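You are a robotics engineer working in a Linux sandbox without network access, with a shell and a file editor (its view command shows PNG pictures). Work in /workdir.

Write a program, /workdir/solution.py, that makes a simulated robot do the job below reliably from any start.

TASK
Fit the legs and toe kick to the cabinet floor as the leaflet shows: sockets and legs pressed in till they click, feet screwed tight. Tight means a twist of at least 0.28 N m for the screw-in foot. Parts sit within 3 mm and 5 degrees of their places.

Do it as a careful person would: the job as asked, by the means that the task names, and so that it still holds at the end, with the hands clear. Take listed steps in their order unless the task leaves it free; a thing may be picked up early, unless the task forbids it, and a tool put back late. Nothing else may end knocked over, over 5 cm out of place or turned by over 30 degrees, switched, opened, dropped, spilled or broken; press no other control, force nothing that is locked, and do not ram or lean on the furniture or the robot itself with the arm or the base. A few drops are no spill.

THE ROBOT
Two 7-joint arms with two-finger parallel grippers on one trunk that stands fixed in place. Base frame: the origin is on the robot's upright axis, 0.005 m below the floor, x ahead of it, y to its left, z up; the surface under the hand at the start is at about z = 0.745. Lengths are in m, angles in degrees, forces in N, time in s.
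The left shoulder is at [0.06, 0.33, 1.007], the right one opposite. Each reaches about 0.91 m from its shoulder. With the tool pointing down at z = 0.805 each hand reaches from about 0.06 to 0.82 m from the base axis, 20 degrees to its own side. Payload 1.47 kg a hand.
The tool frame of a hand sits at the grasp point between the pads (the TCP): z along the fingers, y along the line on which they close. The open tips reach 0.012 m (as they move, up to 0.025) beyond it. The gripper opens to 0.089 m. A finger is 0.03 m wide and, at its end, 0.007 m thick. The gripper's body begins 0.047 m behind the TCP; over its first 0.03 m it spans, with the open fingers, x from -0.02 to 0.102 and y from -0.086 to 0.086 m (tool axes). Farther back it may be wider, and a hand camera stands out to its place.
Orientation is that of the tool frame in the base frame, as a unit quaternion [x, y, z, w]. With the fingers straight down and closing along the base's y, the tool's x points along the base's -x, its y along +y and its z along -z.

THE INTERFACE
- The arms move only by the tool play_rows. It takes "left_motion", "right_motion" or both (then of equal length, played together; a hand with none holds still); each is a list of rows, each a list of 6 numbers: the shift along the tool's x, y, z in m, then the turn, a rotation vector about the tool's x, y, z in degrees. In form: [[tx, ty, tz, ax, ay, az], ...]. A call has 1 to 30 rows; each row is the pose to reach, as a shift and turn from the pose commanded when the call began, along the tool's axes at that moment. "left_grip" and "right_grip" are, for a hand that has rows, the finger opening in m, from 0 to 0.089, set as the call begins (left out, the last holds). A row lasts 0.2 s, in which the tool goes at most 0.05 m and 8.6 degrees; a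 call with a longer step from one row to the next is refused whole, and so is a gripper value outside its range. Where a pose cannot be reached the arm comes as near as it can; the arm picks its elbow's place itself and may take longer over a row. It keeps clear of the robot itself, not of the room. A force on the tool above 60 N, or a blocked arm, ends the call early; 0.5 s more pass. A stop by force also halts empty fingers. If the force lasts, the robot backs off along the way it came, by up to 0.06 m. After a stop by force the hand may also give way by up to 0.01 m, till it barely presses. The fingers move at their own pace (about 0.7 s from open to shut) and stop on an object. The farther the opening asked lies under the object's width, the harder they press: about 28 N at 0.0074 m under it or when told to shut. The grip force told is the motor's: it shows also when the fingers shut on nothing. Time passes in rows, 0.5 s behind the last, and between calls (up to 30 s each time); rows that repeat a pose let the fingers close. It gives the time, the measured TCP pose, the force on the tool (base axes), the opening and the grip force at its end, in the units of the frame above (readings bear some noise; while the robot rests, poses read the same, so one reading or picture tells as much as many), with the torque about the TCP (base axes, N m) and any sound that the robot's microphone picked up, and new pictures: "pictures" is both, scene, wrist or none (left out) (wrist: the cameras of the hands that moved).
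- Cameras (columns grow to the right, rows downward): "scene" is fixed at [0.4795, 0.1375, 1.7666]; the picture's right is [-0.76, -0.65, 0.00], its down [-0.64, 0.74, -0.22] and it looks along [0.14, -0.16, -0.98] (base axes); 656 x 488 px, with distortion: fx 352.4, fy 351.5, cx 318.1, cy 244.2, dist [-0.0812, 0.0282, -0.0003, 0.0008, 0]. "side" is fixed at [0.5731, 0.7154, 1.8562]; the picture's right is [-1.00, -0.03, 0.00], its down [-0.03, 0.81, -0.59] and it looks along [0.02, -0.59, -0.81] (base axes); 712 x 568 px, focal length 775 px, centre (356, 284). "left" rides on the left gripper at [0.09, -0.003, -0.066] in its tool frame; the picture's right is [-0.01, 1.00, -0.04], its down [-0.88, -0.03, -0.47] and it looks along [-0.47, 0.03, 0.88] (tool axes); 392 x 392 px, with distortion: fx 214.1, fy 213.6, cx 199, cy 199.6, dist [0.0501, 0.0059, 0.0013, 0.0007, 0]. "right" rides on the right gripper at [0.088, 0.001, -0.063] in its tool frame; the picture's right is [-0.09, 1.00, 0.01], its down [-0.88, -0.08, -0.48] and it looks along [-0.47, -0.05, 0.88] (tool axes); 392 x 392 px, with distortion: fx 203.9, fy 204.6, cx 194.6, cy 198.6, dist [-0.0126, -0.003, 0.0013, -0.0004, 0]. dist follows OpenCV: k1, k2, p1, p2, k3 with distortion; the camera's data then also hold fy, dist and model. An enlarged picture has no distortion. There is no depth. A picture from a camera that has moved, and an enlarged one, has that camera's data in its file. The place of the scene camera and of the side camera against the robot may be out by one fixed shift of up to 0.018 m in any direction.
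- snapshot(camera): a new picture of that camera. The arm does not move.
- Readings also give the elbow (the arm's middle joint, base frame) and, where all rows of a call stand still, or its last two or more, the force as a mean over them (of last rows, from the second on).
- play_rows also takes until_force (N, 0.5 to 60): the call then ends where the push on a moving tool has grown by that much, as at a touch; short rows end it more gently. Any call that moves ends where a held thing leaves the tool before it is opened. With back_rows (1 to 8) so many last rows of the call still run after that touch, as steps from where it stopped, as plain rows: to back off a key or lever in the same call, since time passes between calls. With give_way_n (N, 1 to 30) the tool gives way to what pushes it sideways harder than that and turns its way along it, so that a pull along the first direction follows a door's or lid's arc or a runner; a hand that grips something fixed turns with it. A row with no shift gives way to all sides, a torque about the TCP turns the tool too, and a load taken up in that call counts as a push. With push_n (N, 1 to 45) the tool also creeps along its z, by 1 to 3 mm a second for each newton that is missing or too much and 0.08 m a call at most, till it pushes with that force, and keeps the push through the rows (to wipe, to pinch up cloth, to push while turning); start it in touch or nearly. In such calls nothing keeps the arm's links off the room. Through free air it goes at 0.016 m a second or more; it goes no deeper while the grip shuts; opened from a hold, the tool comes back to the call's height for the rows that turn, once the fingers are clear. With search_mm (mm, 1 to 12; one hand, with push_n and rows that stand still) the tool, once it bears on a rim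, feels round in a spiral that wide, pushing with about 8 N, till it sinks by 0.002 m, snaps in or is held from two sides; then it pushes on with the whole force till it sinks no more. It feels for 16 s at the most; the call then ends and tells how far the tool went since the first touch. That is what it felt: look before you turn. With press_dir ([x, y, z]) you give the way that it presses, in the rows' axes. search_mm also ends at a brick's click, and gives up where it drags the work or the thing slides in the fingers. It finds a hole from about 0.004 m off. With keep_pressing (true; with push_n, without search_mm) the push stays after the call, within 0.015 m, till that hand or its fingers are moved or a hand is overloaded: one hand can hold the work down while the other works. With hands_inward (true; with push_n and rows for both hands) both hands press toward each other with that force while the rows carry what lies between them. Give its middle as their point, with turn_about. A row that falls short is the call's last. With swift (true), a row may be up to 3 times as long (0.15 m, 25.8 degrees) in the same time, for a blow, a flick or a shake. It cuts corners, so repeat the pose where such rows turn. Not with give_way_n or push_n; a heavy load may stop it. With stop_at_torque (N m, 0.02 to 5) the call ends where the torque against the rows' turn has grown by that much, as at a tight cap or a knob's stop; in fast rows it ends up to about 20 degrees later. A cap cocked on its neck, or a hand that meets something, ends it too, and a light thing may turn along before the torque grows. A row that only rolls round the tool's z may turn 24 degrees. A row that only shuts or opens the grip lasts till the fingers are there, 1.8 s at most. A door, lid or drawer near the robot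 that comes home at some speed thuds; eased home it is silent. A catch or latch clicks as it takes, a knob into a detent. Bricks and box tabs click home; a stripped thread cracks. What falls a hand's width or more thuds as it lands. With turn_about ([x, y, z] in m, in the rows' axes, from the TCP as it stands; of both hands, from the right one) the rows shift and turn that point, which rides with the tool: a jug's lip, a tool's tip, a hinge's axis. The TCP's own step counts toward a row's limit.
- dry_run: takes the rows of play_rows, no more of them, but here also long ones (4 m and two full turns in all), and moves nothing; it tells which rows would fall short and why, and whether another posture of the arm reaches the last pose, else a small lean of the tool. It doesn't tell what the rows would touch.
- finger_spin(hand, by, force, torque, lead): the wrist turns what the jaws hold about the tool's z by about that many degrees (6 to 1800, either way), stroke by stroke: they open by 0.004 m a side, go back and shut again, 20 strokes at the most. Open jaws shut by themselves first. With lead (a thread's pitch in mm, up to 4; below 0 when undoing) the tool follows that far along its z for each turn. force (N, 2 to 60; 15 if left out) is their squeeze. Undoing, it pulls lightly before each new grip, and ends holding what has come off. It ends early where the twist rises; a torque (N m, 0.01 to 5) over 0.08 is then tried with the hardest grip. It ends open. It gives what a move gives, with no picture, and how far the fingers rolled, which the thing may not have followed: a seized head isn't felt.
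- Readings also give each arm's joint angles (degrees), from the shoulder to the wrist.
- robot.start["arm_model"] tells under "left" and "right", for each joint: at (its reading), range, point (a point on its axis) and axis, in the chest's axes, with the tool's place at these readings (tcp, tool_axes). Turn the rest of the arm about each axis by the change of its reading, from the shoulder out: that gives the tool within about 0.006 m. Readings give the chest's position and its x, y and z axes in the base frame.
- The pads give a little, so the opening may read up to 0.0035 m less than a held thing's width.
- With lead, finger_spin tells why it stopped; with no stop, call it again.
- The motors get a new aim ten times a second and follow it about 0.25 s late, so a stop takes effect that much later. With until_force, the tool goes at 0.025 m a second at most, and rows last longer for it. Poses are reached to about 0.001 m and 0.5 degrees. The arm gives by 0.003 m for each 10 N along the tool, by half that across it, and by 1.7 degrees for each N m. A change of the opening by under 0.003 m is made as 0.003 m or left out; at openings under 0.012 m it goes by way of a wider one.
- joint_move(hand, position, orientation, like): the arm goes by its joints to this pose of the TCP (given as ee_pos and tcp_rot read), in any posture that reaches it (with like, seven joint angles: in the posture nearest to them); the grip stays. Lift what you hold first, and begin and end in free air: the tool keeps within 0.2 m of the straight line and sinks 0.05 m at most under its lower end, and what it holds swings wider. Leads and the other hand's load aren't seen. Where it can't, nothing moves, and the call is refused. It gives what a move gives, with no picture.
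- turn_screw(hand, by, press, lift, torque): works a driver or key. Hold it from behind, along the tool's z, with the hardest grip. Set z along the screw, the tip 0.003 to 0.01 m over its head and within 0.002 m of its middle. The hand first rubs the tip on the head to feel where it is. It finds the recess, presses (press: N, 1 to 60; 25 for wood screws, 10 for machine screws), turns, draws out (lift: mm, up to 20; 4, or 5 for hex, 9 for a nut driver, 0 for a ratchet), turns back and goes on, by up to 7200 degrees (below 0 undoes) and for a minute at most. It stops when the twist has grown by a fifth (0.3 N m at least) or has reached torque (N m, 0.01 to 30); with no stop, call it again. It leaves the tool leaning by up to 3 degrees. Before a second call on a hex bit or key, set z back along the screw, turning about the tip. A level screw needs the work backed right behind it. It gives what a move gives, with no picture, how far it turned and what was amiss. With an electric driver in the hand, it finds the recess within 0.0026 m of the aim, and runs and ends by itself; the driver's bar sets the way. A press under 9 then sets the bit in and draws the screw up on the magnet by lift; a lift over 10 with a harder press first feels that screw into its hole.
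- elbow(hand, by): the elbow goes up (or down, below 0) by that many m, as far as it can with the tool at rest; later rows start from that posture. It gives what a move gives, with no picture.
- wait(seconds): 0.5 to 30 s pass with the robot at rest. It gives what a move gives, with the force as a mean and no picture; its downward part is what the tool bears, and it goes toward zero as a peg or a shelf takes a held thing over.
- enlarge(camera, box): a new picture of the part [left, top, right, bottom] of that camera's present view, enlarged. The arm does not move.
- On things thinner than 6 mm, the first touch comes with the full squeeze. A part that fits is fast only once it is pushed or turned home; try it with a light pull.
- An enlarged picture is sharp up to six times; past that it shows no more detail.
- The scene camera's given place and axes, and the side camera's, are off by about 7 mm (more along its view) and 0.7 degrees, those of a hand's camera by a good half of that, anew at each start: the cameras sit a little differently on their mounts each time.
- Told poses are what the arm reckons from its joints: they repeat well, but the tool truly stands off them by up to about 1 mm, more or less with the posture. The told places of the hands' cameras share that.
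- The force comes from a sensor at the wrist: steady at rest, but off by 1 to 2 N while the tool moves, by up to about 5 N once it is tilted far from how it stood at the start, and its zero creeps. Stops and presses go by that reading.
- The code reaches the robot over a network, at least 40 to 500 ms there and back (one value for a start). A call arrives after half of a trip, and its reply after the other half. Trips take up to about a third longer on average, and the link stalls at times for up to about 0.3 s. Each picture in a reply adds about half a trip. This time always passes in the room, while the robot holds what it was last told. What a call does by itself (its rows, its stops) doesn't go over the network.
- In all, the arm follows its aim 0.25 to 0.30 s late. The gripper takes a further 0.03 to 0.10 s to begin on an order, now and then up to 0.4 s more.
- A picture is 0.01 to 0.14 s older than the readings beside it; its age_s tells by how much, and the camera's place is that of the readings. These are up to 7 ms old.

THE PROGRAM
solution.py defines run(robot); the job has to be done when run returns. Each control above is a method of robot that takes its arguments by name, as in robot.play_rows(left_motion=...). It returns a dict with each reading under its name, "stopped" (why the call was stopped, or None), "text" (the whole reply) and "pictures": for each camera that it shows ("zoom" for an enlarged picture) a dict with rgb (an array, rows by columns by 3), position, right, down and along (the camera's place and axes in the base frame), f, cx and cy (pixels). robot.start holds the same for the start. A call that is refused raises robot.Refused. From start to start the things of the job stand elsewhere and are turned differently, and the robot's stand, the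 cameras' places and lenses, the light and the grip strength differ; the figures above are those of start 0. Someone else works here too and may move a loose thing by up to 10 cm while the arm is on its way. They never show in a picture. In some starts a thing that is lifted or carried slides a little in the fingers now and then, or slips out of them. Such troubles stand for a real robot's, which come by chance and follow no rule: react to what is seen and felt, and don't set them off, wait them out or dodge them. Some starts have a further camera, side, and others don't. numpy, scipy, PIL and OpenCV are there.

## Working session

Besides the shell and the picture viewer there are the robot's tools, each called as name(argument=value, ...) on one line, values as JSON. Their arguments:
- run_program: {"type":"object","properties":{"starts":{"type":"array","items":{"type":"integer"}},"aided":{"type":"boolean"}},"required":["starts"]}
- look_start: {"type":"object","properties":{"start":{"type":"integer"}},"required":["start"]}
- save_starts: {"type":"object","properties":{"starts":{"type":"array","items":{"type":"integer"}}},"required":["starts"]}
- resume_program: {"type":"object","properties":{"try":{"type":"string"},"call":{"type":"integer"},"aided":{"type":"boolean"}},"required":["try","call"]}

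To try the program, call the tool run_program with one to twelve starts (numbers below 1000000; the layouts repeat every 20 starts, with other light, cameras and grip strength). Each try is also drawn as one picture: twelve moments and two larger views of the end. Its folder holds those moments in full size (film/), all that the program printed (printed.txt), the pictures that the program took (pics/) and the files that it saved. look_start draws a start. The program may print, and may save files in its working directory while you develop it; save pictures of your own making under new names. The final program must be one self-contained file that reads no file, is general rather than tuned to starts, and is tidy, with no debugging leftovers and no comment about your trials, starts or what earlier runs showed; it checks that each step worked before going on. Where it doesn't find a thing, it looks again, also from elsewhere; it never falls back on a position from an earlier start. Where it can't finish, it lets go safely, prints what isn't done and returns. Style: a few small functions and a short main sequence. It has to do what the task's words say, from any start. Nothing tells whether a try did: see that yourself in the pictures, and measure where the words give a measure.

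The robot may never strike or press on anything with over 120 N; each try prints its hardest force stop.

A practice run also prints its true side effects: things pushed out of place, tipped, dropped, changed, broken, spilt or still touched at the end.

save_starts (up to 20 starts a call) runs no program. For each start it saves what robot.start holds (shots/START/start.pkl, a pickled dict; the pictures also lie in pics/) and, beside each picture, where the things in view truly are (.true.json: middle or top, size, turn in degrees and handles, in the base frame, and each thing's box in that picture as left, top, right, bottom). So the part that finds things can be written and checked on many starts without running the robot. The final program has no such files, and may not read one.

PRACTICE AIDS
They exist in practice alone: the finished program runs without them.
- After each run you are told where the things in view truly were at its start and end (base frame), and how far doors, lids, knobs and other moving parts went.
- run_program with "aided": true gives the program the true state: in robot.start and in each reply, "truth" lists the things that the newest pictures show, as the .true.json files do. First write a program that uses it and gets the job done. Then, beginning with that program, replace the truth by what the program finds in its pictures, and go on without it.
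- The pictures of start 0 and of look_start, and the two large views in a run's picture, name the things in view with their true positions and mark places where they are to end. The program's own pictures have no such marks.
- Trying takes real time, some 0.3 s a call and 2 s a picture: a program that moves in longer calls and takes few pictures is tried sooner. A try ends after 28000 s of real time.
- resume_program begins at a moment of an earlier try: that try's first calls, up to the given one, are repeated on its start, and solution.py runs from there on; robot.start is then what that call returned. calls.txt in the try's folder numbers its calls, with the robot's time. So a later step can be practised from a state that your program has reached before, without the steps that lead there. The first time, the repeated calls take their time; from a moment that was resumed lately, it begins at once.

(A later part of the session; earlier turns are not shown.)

run_program(starts=[132,133,134,135,136,137,138,139,140,141,142,148])

```text
start 132: the program ran to its end; ended at 1357 s after 634 calls; force stops 0; side effects: none; picture: runs/036_start132/film.png
truly, at the start (base frame, m): cabinet floor panel middle [0.404, 0.111, 0.748], turned -90.0 degrees; toe kick middle [0.578, 0.086, 0.801], turned -90.0 degrees; leg socket middle [0.488, 0.417, 0.769], turned 91.0 degrees; leg socket middle [0.49, 0.317, 0.769], turned 91.0 degrees; leg socket middle [0.324, 0.435, 0.757], turned 42.0 degrees; leg socket middle [0.403, 0.316, 0.769], turned 91.0 degrees; cabinet leg middle [0.486, -0.067, 0.756], turned -24.0 degrees; cabinet leg middle [0.388, -0.064, 0.756], turned -178.0 degrees; cabinet leg middle [0.539, -0.167, 0.781], turned 103.0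 degrees; cabinet leg middle [0.69, -0.205, 0.756], turned -48.0 degrees; screw-in foot middle [0.332, -0.137, 0.764], turned -64.0 degrees; screw-in foot middle [0.319, -0.223, 0.764], turned -125.0 degrees; screw-in foot middle [0.496, -0.334, 0.758], turned 39.0 degrees; screw-in foot middle [0.403, -0.235, 0.764], turned 83.0 degrees; leg parts board middle [0.419, -0.193, 0.75], turned -98.0 degrees; leg socket parts board middle [0.446, 0.366, 0.75], turned -89.0 degrees
truly, at the end (base frame, m): cabinet floor panel middle [0.41, 0.11, 0.748], turned -100.0 degrees; toe kick middle [0.46, 0.102, 0.797], turned -99.0 degrees; leg socket middle [0.32, 0.04, 0.765], turned -100.0 degrees; leg socket middle [0.433, 0.021, 0.765], turned 80.0 degrees; leg socket middle [0.462, 0.187, 0.765], turned -100.0 degrees; leg socket middle [0.349, 0.207, 0.765], turned 80.0 degrees; cabinet leg middle [0.433, 0.021, 0.798], turned -7.0 degrees; cabinet leg middle [0.32, 0.04, 0.798], turned -70.0 degrees; cabinet leg middle [0.349, 0.207, 0.798], turned 127.0 degrees; cabinet leg middle [0.462, 0.187, 0.798], turned -64.0 degrees; screw-in foot middle [0.349, 0.207, 0.839], turned 40.0 degrees; screw-in foot middle [0.433, 0.021, 0.839], turned 38.0 degrees; screw-in foot middle [0.32, 0.04, 0.839], turned -123.0 degrees; screw-in foot middle [0.462, 0.187, 0.839], turned -97.0 degrees; leg socket parts board middle [0.447, 0.366, 0.75], turned -89.0 degrees
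Setback: stopped in row 3 (left hand): the held thing left the tool; the commanded pose is now the measured one
Setback: the foot has slid in the fingers and may be askew
All parts are fitted.

start 133: the program ran to its end; ended at 1010 s after 520 calls; force stops 0; side effects: none; picture: runs/036_start133/film.png
truly, at the start (base frame, m): cabinet floor panel middle [0.418, 0.091, 0.756], turned -93.0 degrees; toe kick middle [0.632, 0.116, 0.815], turned -102.0 degrees; leg socket middle [0.542, 0.446, 0.778], turned 93.0 degrees; leg socket middle [0.548, 0.335, 0.778], turned 93.0 degrees; leg socket middle [0.351, 0.459, 0.766], turned -28.0 degrees; leg socket middle [0.452, 0.329, 0.778], turned 93.0 degrees; cabinet leg middle [0.521, -0.122, 0.792], turned 116.0 degrees; cabinet leg middle [0.516, -0.218, 0.792], turned -4.0 degrees; cabinet leg middle [0.647, -0.204, 0.764], turned 101.0 degrees; cabinet leg middle [0.674, -0.131, 0.764], turned -69.0 degrees; screw-in foot middle [0.352, -0.113, 0.773], turned -179.0 degrees; screw-in foot middle [0.347, -0.21, 0.773], turned 111.0 degrees; screw-in foot middle [0.446, -0.118, 0.773], turned 120.0 degrees; screw-in foot middle [0.465, -0.333, 0.767], turned 126.0 degrees; leg parts board middle [0.455, -0.167, 0.758], turned -93.0 degrees; leg socket parts board middle [0.497, 0.388, 0.758], turned -87.0 degrees
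truly, at the end (base frame, m): cabinet floor panel middle [0.417, 0.091, 0.756], turned -94.0 degrees; toe kick middle [0.473, 0.087, 0.811], turned -94.0 degrees; leg socket middle [0.337, 0.191, 0.774], turned -94.0 degrees; leg socket middle [0.453, -0.006, 0.774], turned 86.0 degrees; leg socket middle [0.466, 0.182, 0.774], turned -94.0 degrees; leg socket middle [0.324, 0.003, 0.774], turned 86.0 degrees; cabinet leg middle [0.466, 0.182, 0.812], turned 145.0 degrees; cabinet leg middle [0.324, 0.003, 0.812], turned 41.0 degrees; cabinet leg middle [0.337, 0.191, 0.812], turned -25.0 degrees; cabinet leg middle [0.453, -0.006, 0.812], turned -34.0 degrees; screw-in foot middle [0.466, 0.182, 0.857], turned -18.0 degrees; screw-in foot middle [0.337, 0.191, 0.857], turned -163.0 degrees; screw-in foot middle [0.324, 0.003, 0.857], turned -77.0 degrees; screw-in foot middle [0.453, -0.006, 0.857], turned -70.0 degrees; leg socket parts board middle [0.497, 0.387, 0.758], turned -87.0 degrees
All parts are fitted.

start 134: the program ran to its end; ended at 2135 s after 973 calls; force stops 0; side effects: none; picture: runs/036_start134/film.png
truly, at the start (base frame, m): cabinet floor panel middle [0.469, 0.07, 0.758], turned -87.0 degrees; toe kick middle [0.664, 0.075, 0.814], turned -90.0 degrees; leg socket middle [0.553, 0.405, 0.779], turned 79.0 degrees; leg socket middle [0.531, 0.3, 0.779], turned 79.0 degrees; leg socket middle [0.355, 0.429, 0.767], turned -133.0 degrees; leg socket middle [0.368, 0.33, 0.767], turned -113.0 degrees; cabinet leg middle [0.582, -0.163, 0.793], turned 160.0 degrees; cabinet leg middle [0.49, -0.345, 0.766], turned 88.0 degrees; cabinet leg middle [0.732, -0.153, 0.766], turned -82.0 degrees; cabinet leg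 middle [0.747, -0.255, 0.766], turned 165.0 degrees; screw-in foot middle [0.419, -0.151, 0.774], turned 6.0 degrees; screw-in foot middle [0.413, -0.244, 0.774], turned -16.0 degrees; screw-in foot middle [0.51, -0.157, 0.774], turned -45.0 degrees; screw-in foot middle [0.608, -0.362, 0.768], turned 73.0 degrees; leg parts board middle [0.517, -0.204, 0.76], turned -94.0 degrees; leg socket parts board middle [0.496, 0.362, 0.76], turned -101.0 degrees
truly, at the end (base frame, m): cabinet floor panel middle [0.464, 0.071, 0.758], turned -88.0 degrees; toe kick middle [0.519, 0.074, 0.813], turned 92.0 degrees; leg socket middle [0.378, 0.159, 0.775], turned -88.0 degrees; leg socket middle [0.508, -0.018, 0.775], turned -88.0 degrees; leg socket middle [0.384, -0.022, 0.775], turned 92.0 degrees; leg socket middle [0.502, 0.164, 0.775], turned 92.0 degrees; cabinet leg middle [0.508, -0.018, 0.812], turned 171.0 degrees; cabinet leg middle [0.384, -0.022, 0.812], turned 47.0 degrees; cabinet leg middle [0.378, 0.159, 0.812], turned -40.0 degrees; cabinet leg middle [0.502, 0.164, 0.812], turned -37.0 degrees; screw-in foot middle [0.508, -0.018, 0.855], turned 92.0 degrees; screw-in foot middle [0.177, 0.068, 0.066], turned 157.0 degrees; screw-in foot middle [0.502, 0.164, 0.855], turned 63.0 degrees; screw-in foot middle [0.378, 0.159, 0.855], turned -143.0 degrees; leg socket parts board middle [0.496, 0.362, 0.76], turned -101.0 degrees
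Setback: stopped (left hand): the held thing left the tool; the commanded pose is now the measured one
Setback: a pose is out of reach
Setback: stopped in row 4 (left hand): the held thing left the tool; the commanded pose is now the measured one
Setback: a pose is out of reach
Setback: a pose is out of reach
Setback: the toe kick is not where it was
Setback: a pose is out of reach
Setback: the toe kick is not properly in the hand
Setback: a pose is out of reach
Setback: the foot is not properly in the hand
Setback: no foot found that can be brought to a free seat
Setback: no foot found that can be brought to a free seat
Not done: foot 4

start 135: the program ran to its end; ended at 1214 s after 545 calls; force stops 0; side effects: none; picture: runs/036_start135/film.png
truly, at the start (base frame, m): cabinet floor panel middle [0.408, -0.017, 0.744], turned -87.0 degrees; toe kick middle [0.601, 0.012, 0.795], turned -85.0 degrees; leg socket middle [0.451, 0.332, 0.764], turned 96.0 degrees; leg socket middle [0.461, 0.237, 0.764], turned 96.0 degrees; leg socket middle [0.368, 0.323, 0.764], turned 96.0 degrees; leg socket middle [0.378, 0.228, 0.764], turned 96.0 degrees; cabinet leg middle [0.502, -0.241, 0.776], turned -136.0 degrees; cabinet leg middle [0.458, -0.384, 0.752], turned -8.0 degrees; cabinet leg middle [0.675, -0.369, 0.752], turned -89.0 degrees; cabinet leg middle [0.652, -0.221, 0.752], turned 0.0 degrees; screw-in foot middle [0.357, -0.225, 0.759], turned -122.0 degrees; screw-in foot middle [0.348, -0.308, 0.759], turned 147.0 degrees; screw-in foot middle [0.438, -0.234, 0.759], turned -23.0 degrees; screw-in foot middle [0.429, -0.316, 0.759], turned -132.0 degrees; leg parts board middle [0.442, -0.276, 0.746], turned -96.0 degrees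; leg socket parts board middle [0.415, 0.28, 0.746], turned -84.0 degrees
truly, at the end (base frame, m): cabinet floor panel middle [0.399, -0.017, 0.744], turned -91.0 degrees; toe kick middle [0.448, -0.017, 0.792], turned -91.0 degrees; leg socket middle [0.323, -0.096, 0.76], turned 88.0 degrees; leg socket middle [0.434, -0.099, 0.76], turned 89.0 degrees; leg socket middle [0.438, 0.064, 0.76], turned 88.0 degrees; leg socket middle [0.327, 0.066, 0.76], turned 89.0 degrees; cabinet leg middle [0.327, 0.066, 0.793], turned -89.0 degrees; cabinet leg middle [0.323, -0.096, 0.793], turned 16.0 degrees; cabinet leg middle [0.438, 0.064, 0.793], turned -31.0 degrees; cabinet leg middle [0.434, -0.099, 0.793], turned 53.0 degrees; screw-in foot middle [0.327, 0.066, 0.831], turned -180.0 degrees; screw-in foot middle [0.323, -0.096, 0.831], turned 137.0 degrees; screw-in foot middle [0.434, -0.099, 0.831], turned -67.0 degrees; screw-in foot middle [0.438, 0.064, 0.831], turned -142.0 degrees; yellow cloth middle [0.601, 0.587, 0.759], its own corners [[0.501, 0.528, 0.737], [0.6, 0.562, 0.737], [0.724, 0.674, 0.737], [0.585, 0.526, 0.737]], 25% lying open; leg socket parts board middle [0.415, 0.28, 0.746], turned -84.0 degrees
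All parts are fitted.

start 136: the program ran to its end; ended at 1182 s after 575 calls; force stops 0; side effects: none; picture: runs/036_start136/film.png
truly, at the start (base frame, m): cabinet floor panel middle [0.534, 0.124, 0.739], turned -90.0 degrees; toe kick middle [0.736, 0.078, 0.791], turned 87.0 degrees; leg socket middle [0.626, 0.442, 0.758], turned 90.0 degrees; leg socket middle [0.626, 0.343, 0.758], turned 90.0 degrees; leg socket middle [0.541, 0.442, 0.758], turned 90.0 degrees; leg socket middle [0.541, 0.344, 0.758], turned 90.0 degrees; cabinet leg middle [0.627, -0.139, 0.771], turned 154.0 degrees; cabinet leg middle [0.623, -0.224, 0.771], turned -20.0 degrees; cabinet leg middle [0.684, -0.141, 0.771], turned 145.0 degrees; cabinet leg middle [0.697, -0.315, 0.746], turned -28.0 degrees; screw-in foot middle [0.477, -0.133, 0.754], turned 18.0 degrees; screw-in foot middle [0.474, -0.218, 0.754], turned 40.0 degrees; screw-in foot middle [0.561, -0.136, 0.754], turned 82.0 degrees; screw-in foot middle [0.561, -0.338, 0.748], turned 102.0 degrees; leg parts board middle [0.568, -0.179, 0.74], turned -92.0 degrees; leg socket parts board middle [0.584, 0.393, 0.74], turned -90.0 degrees
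truly, at the end (base frame, m): cabinet floor panel middle [0.528, 0.126, 0.739], turned -92.0 degrees; toe kick middle [0.578, 0.124, 0.787], turned -92.0 degrees; leg socket middle [0.569, 0.207, 0.755], turned -92.0 degrees; leg socket middle [0.562, 0.041, 0.755], turned -93.0 degrees; leg socket middle [0.448, 0.045, 0.755], turned -93.0 degrees; leg socket middle [0.455, 0.212, 0.755], turned -92.0 degrees; cabinet leg middle [0.569, 0.207, 0.788], turned -177.0 degrees; cabinet leg middle [0.448, 0.045, 0.788], turned 15.0 degrees; cabinet leg middle [0.455, 0.212, 0.788], turned -180.0 degrees; cabinet leg middle [0.562, 0.041, 0.788], turned -146.0 degrees; screw-in foot middle [0.562, 0.041, 0.828], turned -79.0 degrees; screw-in foot middle [0.455, 0.212, 0.828], turned -26.0 degrees; screw-in foot middle [0.569, 0.207, 0.828], turned -2.0 degrees; screw-in foot middle [0.448, 0.045, 0.828], turned 35.0 degrees
Setback: the leg is not where it was
Setback: the foot is not screwed down tight
All parts are fitted.

start 137: the program ran to its end; ended at 935 s after 526 calls; force stops 0; side effects: none; picture: runs/036_start137/film.png
truly, at the start (base frame, m): cabinet floor panel middle [0.44, 0.147, 0.746], turned -88.0 degrees; toe kick middle [0.652, 0.115, 0.8], turned -79.0 degrees; leg socket middle [0.487, 0.479, 0.766], turned 102.0 degrees; leg socket middle [0.507, 0.38, 0.766], turned 102.0 degrees; leg socket middle [0.4, 0.462, 0.766], turned 102.0 degrees; leg socket middle [0.36, 0.346, 0.755], turned 102.0 degrees; cabinet leg middle [0.524, -0.033, 0.754], turned -29.0 degrees; cabinet leg middle [0.542, -0.213, 0.779], turned -57.0 degrees; cabinet leg middle [0.612, -0.133, 0.779], turned 34.0 degrees; cabinet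 leg middle [0.699, -0.122, 0.754], turned -84.0 degrees; screw-in foot middle [0.4, -0.106, 0.762], turned 116.0 degrees; screw-in foot middle [0.389, -0.193, 0.762], turned 27.0 degrees; screw-in foot middle [0.486, -0.117, 0.762], turned -179.0 degrees; screw-in foot middle [0.503, -0.297, 0.756], turned 105.0 degrees; leg parts board middle [0.49, -0.162, 0.748], turned -97.0 degrees; leg socket parts board middle [0.454, 0.421, 0.748], turned -78.0 degrees
truly, at the end (base frame, m): cabinet floor panel middle [0.435, 0.145, 0.746], turned -91.0 degrees; toe kick middle [0.487, 0.143, 0.796], turned -91.0 degrees; leg socket middle [0.355, 0.06, 0.763], turned -91.0 degrees; leg socket middle [0.473, 0.058, 0.763], turned 89.0 degrees; leg socket middle [0.359, 0.232, 0.763], turned -91.0 degrees; leg socket middle [0.476, 0.23, 0.763], turned 89.0 degrees; cabinet leg middle [0.355, 0.06, 0.797], turned 40.0 degrees; cabinet leg middle [0.359, 0.232, 0.797], turned -16.0 degrees; cabinet leg middle [0.476, 0.23, 0.797], turned 65.0 degrees; cabinet leg middle [0.473, 0.058, 0.797], turned -46.0 degrees; screw-in foot middle [0.476, 0.23, 0.838], turned -101.0 degrees; screw-in foot middle [0.359, 0.232, 0.838], turned 115.0 degrees; screw-in foot middle [0.355, 0.06, 0.838], turned -68.0 degrees; screw-in foot middle [0.473, 0.058, 0.838], turned -100.0 degrees; leg socket parts board middle [0.454, 0.421, 0.748], turned -79.0 degrees
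All parts are fitted.

start 138: the program ran to its end; ended at 988 s after 512 calls; force stops 0; side effects: none; picture: runs/036_start138/film.png
truly, at the start (base frame, m): cabinet floor panel middle [0.387, -0.054, 0.756], turned -97.0 degrees; toe kick middle [0.571, -0.073, 0.81], turned -101.0 degrees; leg socket middle [0.461, 0.304, 0.777], turned 89.0 degrees; leg socket middle [0.459, 0.202, 0.777], turned 89.0 degrees; leg socket middle [0.372, 0.306, 0.777], turned 89.0 degrees; leg socket middle [0.37, 0.204, 0.777], turned 89.0 degrees; cabinet leg middle [0.481, -0.285, 0.789], turned -50.0 degrees; cabinet leg middle [0.468, -0.373, 0.789], turned -46.0 degrees; cabinet leg middle [0.539, -0.294, 0.789], turned 7.0 degrees; cabinet leg middle [0.676, -0.311, 0.764], turned 112.0 degrees; screw-in foot middle [0.327, -0.262, 0.772], turned 86.0 degrees; screw-in foot middle [0.314, -0.349, 0.772], turned 149.0 degrees; screw-in foot middle [0.413, -0.275, 0.772], turned 141.0 degrees; screw-in foot middle [0.407, -0.484, 0.766], turned 53.0 degrees; leg parts board middle [0.416, -0.32, 0.758], turned -99.0 degrees; leg socket parts board middle [0.416, 0.254, 0.758], turned -91.0 degrees
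truly, at the end (base frame, m): cabinet floor panel middle [0.381, -0.053, 0.756], turned -98.0 degrees; toe kick middle [0.432, -0.06, 0.806], turned -97.0 degrees; leg socket middle [0.291, -0.128, 0.773], turned 82.0 degrees; leg socket middle [0.314, 0.043, 0.773], turned 81.0 degrees; leg socket middle [0.432, 0.027, 0.773], turned 82.0 degrees; leg socket middle [0.408, -0.144, 0.773], turned 82.0 degrees; cabinet leg middle [0.291, -0.128, 0.807], turned -24.0 degrees; cabinet leg middle [0.432, 0.027, 0.807], turned 1.0 degrees; cabinet leg middle [0.314, 0.043, 0.807], turned 59.0 degrees; cabinet leg middle [0.408, -0.144, 0.807], turned 22.0 degrees; screw-in foot middle [0.314, 0.043, 0.849], turned -146.0 degrees; screw-in foot middle [0.408, -0.144, 0.849], turned -80.0 degrees; screw-in foot middle [0.432, 0.027, 0.849], turned -83.0 degrees; screw-in foot middle [0.291, -0.128, 0.849], turned -145.0 degrees; leg parts board middle [0.416, -0.32, 0.758], turned -99.0 degrees; leg socket parts board middle [0.415, 0.254, 0.758], turned -91.0 degrees
All parts are fitted.

start 139: the program ran to its end; ended at 1101 s after 541 calls; force stops 0; side effects: none; picture: runs/036_start139/film.png
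truly, at the start (base frame, m): cabinet floor panel middle [0.41, -0.008, 0.739], turned 83.0 degrees; toe kick middle [0.617, -0.016, 0.795], turned -83.0 degrees; leg socket middle [0.507, 0.289, 0.76], turned 81.0 degrees; leg socket middle [0.491, 0.185, 0.76], turned 81.0 degrees; leg socket middle [0.337, 0.317, 0.748], turned 147.0 degrees; leg socket middle [0.401, 0.199, 0.76], turned 81.0 degrees; cabinet leg middle [0.529, -0.192, 0.747], turned -16.0 degrees; cabinet leg middle [0.495, -0.465, 0.747], turned 46.0 degrees; cabinet leg middle [0.656, -0.282, 0.747], turned -80.0 degrees; cabinet leg middle [0.67, -0.395, 0.747], turned 175.0 degrees; screw-in foot middle [0.362, -0.269, 0.755], turned 34.0 degrees; screw-in foot middle [0.361, -0.359, 0.755], turned 167.0 degrees; screw-in foot middle [0.45, -0.27, 0.755], turned -110.0 degrees; screw-in foot middle [0.449, -0.36, 0.755], turned 51.0 degrees; leg parts board middle [0.46, -0.315, 0.741], turned -91.0 degrees; leg socket parts board middle [0.454, 0.244, 0.741], turned -99.0 degrees
truly, at the end (base frame, m): cabinet floor panel middle [0.406, -0.007, 0.739], turned 81.0 degrees; toe kick middle [0.353, 0.001, 0.791], turned 81.0 degrees; leg socket middle [0.353, -0.089, 0.756], turned -99.0 degrees; leg socket middle [0.472, -0.107, 0.756], turned 81.0 degrees; leg socket middle [0.379, 0.087, 0.756], turned 81.0 degrees; leg socket middle [0.499, 0.069, 0.756], turned 82.0 degrees; cabinet leg middle [0.472, -0.107, 0.792], turned 39.0 degrees; cabinet leg middle [0.353, -0.089, 0.792], turned 37.0 degrees; cabinet leg middle [0.379, 0.087, 0.792], turned -38.0 degrees; cabinet leg middle [0.499, 0.069, 0.792], turned -53.0 degrees; screw-in foot middle [0.379, 0.087, 0.834], turned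 -24.0 degrees; screw-in foot middle [0.353, -0.089, 0.834], turned 132.0 degrees; screw-in foot middle [0.472, -0.107, 0.834], turned 171.0 degrees; screw-in foot middle [0.499, 0.069, 0.834], turned 13.0 degrees; leg parts board middle [0.46, -0.315, 0.741], turned -91.0 degrees
All parts are fitted.

start 140: the program ran to its end; ended at 892 s after 492 calls; force stops 0; side effects: none; picture: runs/036_start140/film.png
truly, at the start (base frame, m): cabinet floor panel middle [0.521, -0.009, 0.754], turned 180.0 degrees; toe kick middle [0.723, -0.021, 0.81], turned -98.0 degrees; leg socket middle [0.565, 0.294, 0.775], turned 86.0 degrees; leg socket middle [0.557, 0.187, 0.775], turned 86.0 degrees; leg socket middle [0.473, 0.3, 0.775], turned 86.0 degrees; leg socket middle [0.465, 0.194, 0.775], turned 86.0 degrees; cabinet leg middle [0.581, -0.273, 0.789], turned -148.0 degrees; cabinet leg middle [0.572, -0.364, 0.789], turned 157.0 degrees; cabinet leg middle [0.7, -0.273, 0.785], turned -85.0 degrees; cabinet leg middle [0.79, -0.346, 0.762], turned -152.0 degrees; screw-in foot middle [0.421, -0.256, 0.77], turned -57.0 degrees; screw-in foot middle [0.411, -0.347, 0.77], turned 114.0 degrees; screw-in foot middle [0.51, -0.265, 0.77], turned 157.0 degrees; screw-in foot middle [0.509, -0.443, 0.764], turned 48.0 degrees; leg parts board middle [0.515, -0.312, 0.756], turned -96.0 degrees; leg socket parts board middle [0.515, 0.244, 0.756], turned -94.0 degrees
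truly, at the end (base frame, m): cabinet floor panel middle [0.518, -0.005, 0.754], turned 178.0 degrees; toe kick middle [0.516, -0.06, 0.806], turned 178.0 degrees; leg socket middle [0.606, -0.049, 0.771], turned -2.0 degrees; leg socket middle [0.426, -0.042, 0.771], turned 178.0 degrees; leg socket middle [0.431, 0.081, 0.771], turned 178.0 degrees; leg socket middle [0.61, 0.074, 0.771], turned -2.0 degrees; cabinet leg middle [0.431, 0.081, 0.807], turned -109.0 degrees; cabinet leg middle [0.606, -0.049, 0.807], turned -178.0 degrees; cabinet leg middle [0.61, 0.074, 0.807], turned -76.0 degrees; cabinet leg middle [0.426, -0.042, 0.807], turned 29.0 degrees; screw-in foot middle [0.431, 0.081, 0.85], turned 159.0 degrees; screw-in foot middle [0.426, -0.042, 0.85], turned -15.0 degrees; screw-in foot middle [0.606, -0.049, 0.85], turned -3.0 degrees; screw-in foot middle [0.61, 0.074, 0.85], turned -61.0 degrees; leg parts board middle [0.515, -0.312, 0.756], turned -96.0 degrees
All parts are fitted.

start 141: the program ran to its end; ended at 1189 s after 643 calls; force stops 0; side effects: none; picture: runs/036_start141/film.png
truly, at the start (base frame, m): cabinet floor panel middle [0.361, 0.011, 0.755], turned -178.0 degrees; toe kick middle [0.563, 0.045, 0.812], turned -82.0 degrees; leg socket middle [0.422, 0.376, 0.777], turned 94.0 degrees; leg socket middle [0.461, 0.224, 0.777], turned -131.0 degrees; leg socket middle [0.33, 0.369, 0.777], turned 94.0 degrees; leg socket middle [0.265, 0.259, 0.77], turned 30.0 degrees; cabinet leg middle [0.46, -0.203, 0.79], turned -62.0 degrees; cabinet leg middle [0.366, -0.419, 0.764], turned 51.0 degrees; cabinet leg middle [0.519, -0.362, 0.764], turned -12.0 degrees; cabinet leg middle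 [0.583, -0.184, 0.764], turned 76.0 degrees; screw-in foot middle [0.298, -0.205, 0.772], turned -82.0 degrees; screw-in foot middle [0.299, -0.297, 0.772], turned 118.0 degrees; screw-in foot middle [0.388, -0.204, 0.772], turned -45.0 degrees; screw-in foot middle [0.39, -0.296, 0.772], turned 93.0 degrees; leg parts board middle [0.399, -0.25, 0.757], turned -89.0 degrees; leg socket parts board middle [0.381, 0.319, 0.757], turned -86.0 degrees
truly, at the end (base frame, m): cabinet floor panel middle [0.358, 0.01, 0.755], turned -178.0 degrees; toe kick middle [0.36, -0.045, 0.808], turned -178.0 degrees; leg socket middle [0.269, -0.034, 0.773], turned 2.0 degrees; leg socket middle [0.45, -0.029, 0.773], turned -178.0 degrees; leg socket middle [0.266, 0.089, 0.773], turned -179.0 degrees; leg socket middle [0.446, 0.094, 0.773], turned 2.0 degrees; cabinet leg middle [0.266, 0.089, 0.809], turned -15.0 degrees; cabinet leg middle [0.45, -0.029, 0.809], turned 107.0 degrees; cabinet leg middle [0.269, -0.034, 0.809], turned 17.0 degrees; cabinet leg middle [0.446, 0.094, 0.809], turned -151.0 degrees; screw-in foot middle [0.266, 0.089, 0.852], turned -15.0 degrees; screw-in foot middle [0.45, -0.029, 0.852], turned -165.0 degrees; screw-in foot middle [0.269, -0.034, 0.852], turned 4.0 degrees; screw-in foot middle [0.446, 0.094, 0.852], turned -173.0 degrees; leg socket parts board middle [0.381, 0.319, 0.757], turned -86.0 degrees; yellow cloth middle [0.568, 0.613, 0.769], its own corners [[0.468, 0.554, 0.747], [0.567, 0.588, 0.747], [0.691, 0.699, 0.747], [0.552, 0.552, 0.747]], 25% lying open
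Setback: the fingers do not get down beside the part
All parts are fitted.

start 142: the program ran to its end; ended at 1042 s after 529 calls; force stops 0; side effects: none; picture: runs/036_start142/film.png
truly, at the start (base frame, m): cabinet floor panel middle [0.389, -0.017, 0.758], turned -103.0 degrees; toe kick middle [0.584, -0.042, 0.809], turned -92.0 degrees; leg socket middle [0.426, 0.318, 0.777], turned 94.0 degrees; leg socket middle [0.433, 0.22, 0.777], turned 94.0 degrees; leg socket middle [0.342, 0.312, 0.777], turned 94.0 degrees; leg socket middle [0.349, 0.214, 0.777], turned 94.0 degrees; cabinet leg middle [0.478, -0.486, 0.765], turned 153.0 degrees; cabinet leg middle [0.384, -0.477, 0.765], turned 104.0 degrees; cabinet leg middle [0.631, -0.304, 0.765], turned -36.0 degrees; cabinet leg middle [0.589, -0.408, 0.765], turned 87.0 degrees; screw-in foot middle [0.324, -0.279, 0.773], turned 126.0 degrees; screw-in foot middle [0.325, -0.364, 0.773], turned 139.0 degrees; screw-in foot middle [0.404, -0.215, 0.767], turned -118.0 degrees; screw-in foot middle [0.407, -0.363, 0.773], turned 2.0 degrees; leg parts board middle [0.416, -0.321, 0.76], turned -90.0 degrees; toe kick parts board middle [0.599, -0.042, 0.766], turned -92.0 degrees
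truly, at the end (base frame, m): cabinet floor panel middle [0.389, -0.017, 0.758], turned -106.0 degrees; toe kick middle [0.436, -0.031, 0.805], turned -105.0 degrees; leg socket middle [0.295, -0.076, 0.774], turned 74.0 degrees; leg socket middle [0.339, 0.082, 0.774], turned 74.0 degrees; leg socket middle [0.448, 0.052, 0.774], turned 74.0 degrees; leg socket middle [0.403, -0.107, 0.774], turned 74.0 degrees; cabinet leg middle [0.403, -0.107, 0.807], turned 44.0 degrees; cabinet leg middle [0.448, 0.052, 0.807], turned -46.0 degrees; cabinet leg middle [0.295, -0.076, 0.807], turned 60.0 degrees; cabinet leg middle [0.339, 0.082, 0.807], turned 15.0 degrees; screw-in foot middle [0.448, 0.052, 0.846], turned -141.0 degrees; screw-in foot middle [0.339, 0.082, 0.846], turned 101.0 degrees; screw-in foot middle [0.403, -0.107, 0.846], turned 84.0 degrees; screw-in foot middle [0.295, -0.076, 0.846], turned 139.0 degrees; leg parts board middle [0.416, -0.321, 0.76], turned -90.0 degrees; yellow cloth middle [0.591, 0.54, 0.772], its own corners [[0.491, 0.482, 0.75], [0.59, 0.515, 0.75], [0.715, 0.626, 0.75], [0.574, 0.479, 0.75]], 25% lying open
All parts are fitted.

start 148: the program ran to its end; ended at 1023 s after 525 calls; force stops 0; side effects: none; picture: runs/036_start148/film.png
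truly, at the start (base frame, m): cabinet floor panel middle [0.436, 0.032, 0.754], turned -97.0 degrees; toe kick middle [0.634, 0.004, 0.811], turned -93.0 degrees; leg socket middle [0.564, 0.34, 0.776], turned 66.0 degrees; leg socket middle [0.52, 0.241, 0.776], turned 66.0 degrees; leg socket middle [0.478, 0.378, 0.776], turned 66.0 degrees; leg socket middle [0.434, 0.279, 0.776], turned 66.0 degrees; cabinet leg middle [0.523, -0.236, 0.789], turned 24.0 degrees; cabinet leg middle [0.509, -0.329, 0.789], turned -6.0 degrees; cabinet leg middle [0.687, -0.29, 0.762], turned -172.0 degrees; cabinet leg middle [0.668, -0.41, 0.762], turned 6.0 degrees; screw-in foot middle [0.36, -0.211, 0.771], turned -49.0 degrees; screw-in foot middle [0.346, -0.304, 0.771], turned -34.0 degrees; screw-in foot middle [0.451, -0.225, 0.771], turned 81.0 degrees; screw-in foot middle [0.506, -0.425, 0.764], turned 157.0 degrees; leg parts board middle [0.454, -0.273, 0.756], turned -99.0 degrees; toe kick parts board middle [0.65, 0.003, 0.763], turned -93.0 degrees
truly, at the end (base frame, m): cabinet floor panel middle [0.432, 0.031, 0.754], turned -103.0 degrees; toe kick middle [0.486, 0.019, 0.807], turned -103.0 degrees; leg socket middle [0.373, 0.14, 0.772], turned -103.0 degrees; leg socket middle [0.452, -0.068, 0.772], turned -103.0 degrees; leg socket middle [0.33, -0.038, 0.772], turned -103.0 degrees; leg socket middle [0.494, 0.111, 0.772], turned -104.0 degrees; cabinet leg middle [0.494, 0.111, 0.808], turned 60.0 degrees; cabinet leg middle [0.33, -0.038, 0.808], turned 23.0 degrees; cabinet leg middle [0.452, -0.068, 0.808], turned 31.0 degrees; cabinet leg middle [0.373, 0.14, 0.808], turned -34.0 degrees; screw-in foot middle [0.373, 0.14, 0.852], turned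 59.0 degrees; screw-in foot middle [0.33, -0.038, 0.852], turned 135.0 degrees; screw-in foot middle [0.452, -0.068, 0.852], turned -144.0 degrees; screw-in foot middle [0.494, 0.111, 0.852], turned -13.0 degrees; leg socket parts board middle [0.499, 0.31, 0.756], turned -114.0 degrees; leg parts board middle [0.454, -0.273, 0.756], turned -99.0 degrees
All parts are fitted.
```

```bash
cd /workdir && cmp solution.py builds/final_036.py; ls runs/036_start134/pics/*.png | sed 's#.*/##; s/.png//' | tr '\n' ' ' | cut -c1-2600
```

```text
000_left 000_right 000_scene 000_side 013_right 016_right 018_right 020_right 023_right 025_right 027_right 031_right 035_right 037_right 043_left 046_left 049_left 051_left 054_left 056_left 060_left 065_left 067_left 073_zoom 075_zoom 078_zoom 080_zoom 084_zoom 090_left 1001_left 1009_right 1011_right 1013_right 1015_right 1017_right 1022_left 1024_left 1026_left 1028_left 1030_left 106_right 108_right 110_right 113_right 115_right 121_left 123_left 125_left 128_left 130_left 135_zoom 137_zoom 140_zoom 142_zoom 144_zoom 147_right 154_right 158_right 174_left 181_left 185_left 198_left 208_left 212_left 221_left 235_right 243_right 245_right 247_right 249_right 251_right 257_left 259_left 261_left 263_left 265_left 270_zoom 272_zoom 274_zoom 276_zoom 278_zoom 284_left 291_left 295_left 306_left 319_right 338_left 345_left 349_left 359_left 370_right 388_left 395_left 399_left 409_left 418_right 426_right 431_right 440_right 447_right 453_right 458_right 467_right 477_left 492_right 494_right 496_right 498_right 500_right 504_left 506_left 508_left 510_left 512_left 517_left 528_right 530_right 532_right 534_right 536_right 541_left 543_left 545_left 548_left 550_left 554_left 564_right 566_right 569_right 571_right 573_right 578_left 580_left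 582_left 584_left 586_left 591_left 600_right 602_right 604_right 606_right 608_right 612_left 614_left 616_left 618_left 620_left 625_left 636_right 638_right 640_right 642_right 644_right 649_left 651_left 653_left 655_left 657_left 662_left 674_right 676_right 678_right 680_right 682_right 687_left 689_left 691_left 693_left 695_left 700_left 711_right 713_right 715_right 717_right 719_right 724_left 726_left 728_left 730_left 732_left 737_left 746_left 750_left 755_left 760_left 767_left 771_left 776_left 781_left 792_left 798_left 802_left 842_left 850_left 854_left 895_right 904_right 908_right 950_right 957_right 961_right 970_right 980_right 982_right 984_right 986_right 988_right 993_left 995_left 997_left 999_left 
```

View /workdir/runs/036_start134/film.png

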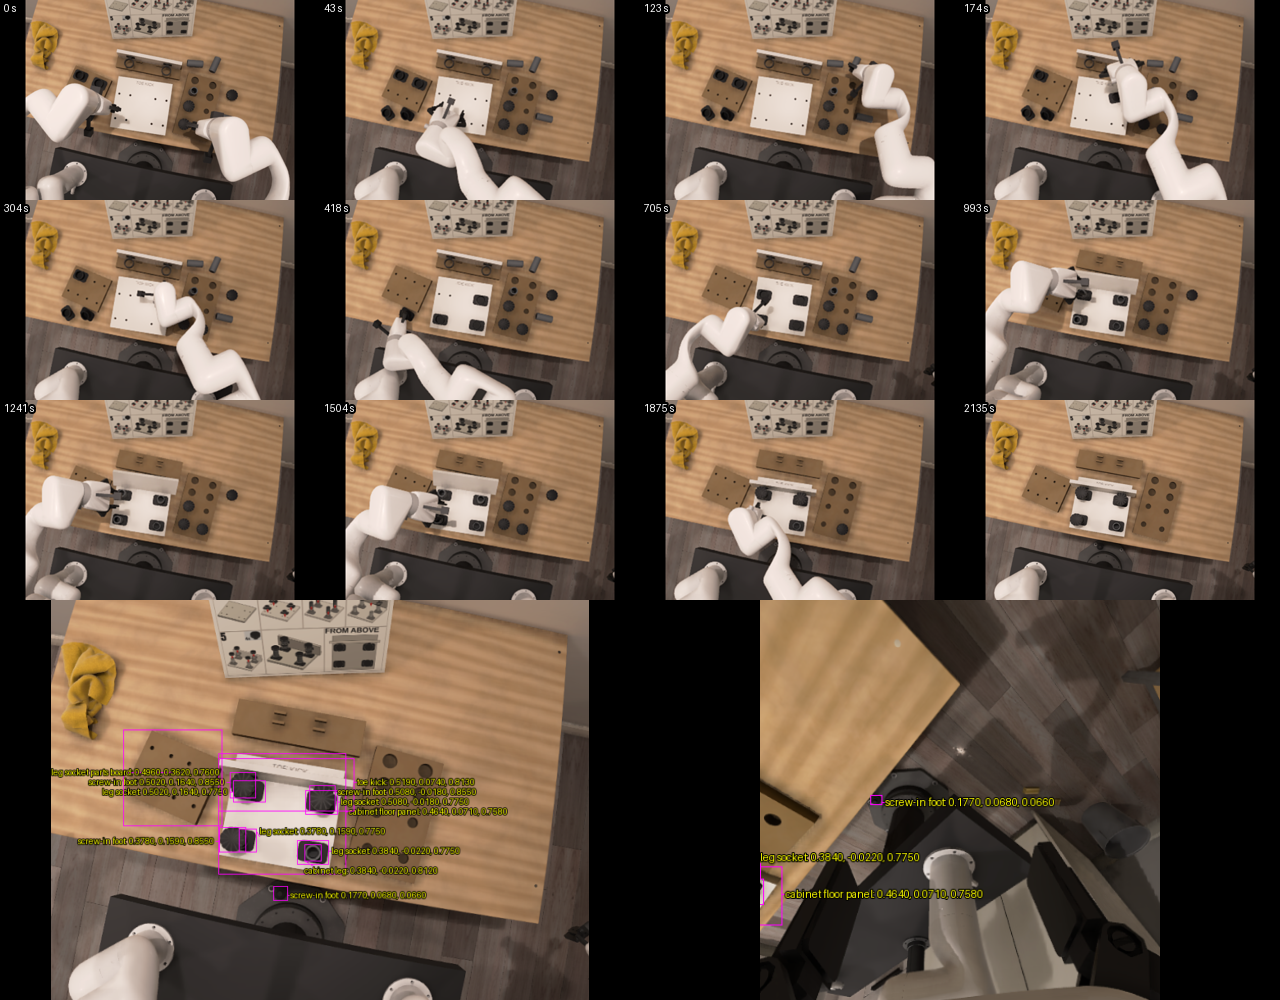

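```bash
cd /workdir && cmp solution.py builds/final_036.py && wc -l solution.py src/* && ls runs/036_start134 && cat runs/036_start134/printed.txt
```

```text
  1408 solution.py
   199 src/a_geometry.py
   135 src/b_vision.py
    91 src/c_parts.py
   197 src/d_arm.py
   187 src/e_find.py
   223 src/f_bench.py
   376 src/g_job.py
  2816 total
calls.txt
film
film.png
pics
printed.txt
solution.py
Setback: stopped (left hand): the held thing left the tool; the commanded pose is now the measured one
Setback: a pose is out of reach
Setback: stopped in row 4 (left hand): the held thing left the tool; the commanded pose is now the measured one
Setback: a pose is out of reach
Setback: a pose is out of reach
Setback: the toe kick is not where it was
Setback: a pose is out of reach
Setback: the toe kick is not properly in the hand
Setback: a pose is out of reach
Setback: the foot is not properly in the hand
Setback: no foot found that can be brought to a free seat
Setback: no foot found that can be brought to a free seat
Not done: foot 4
```

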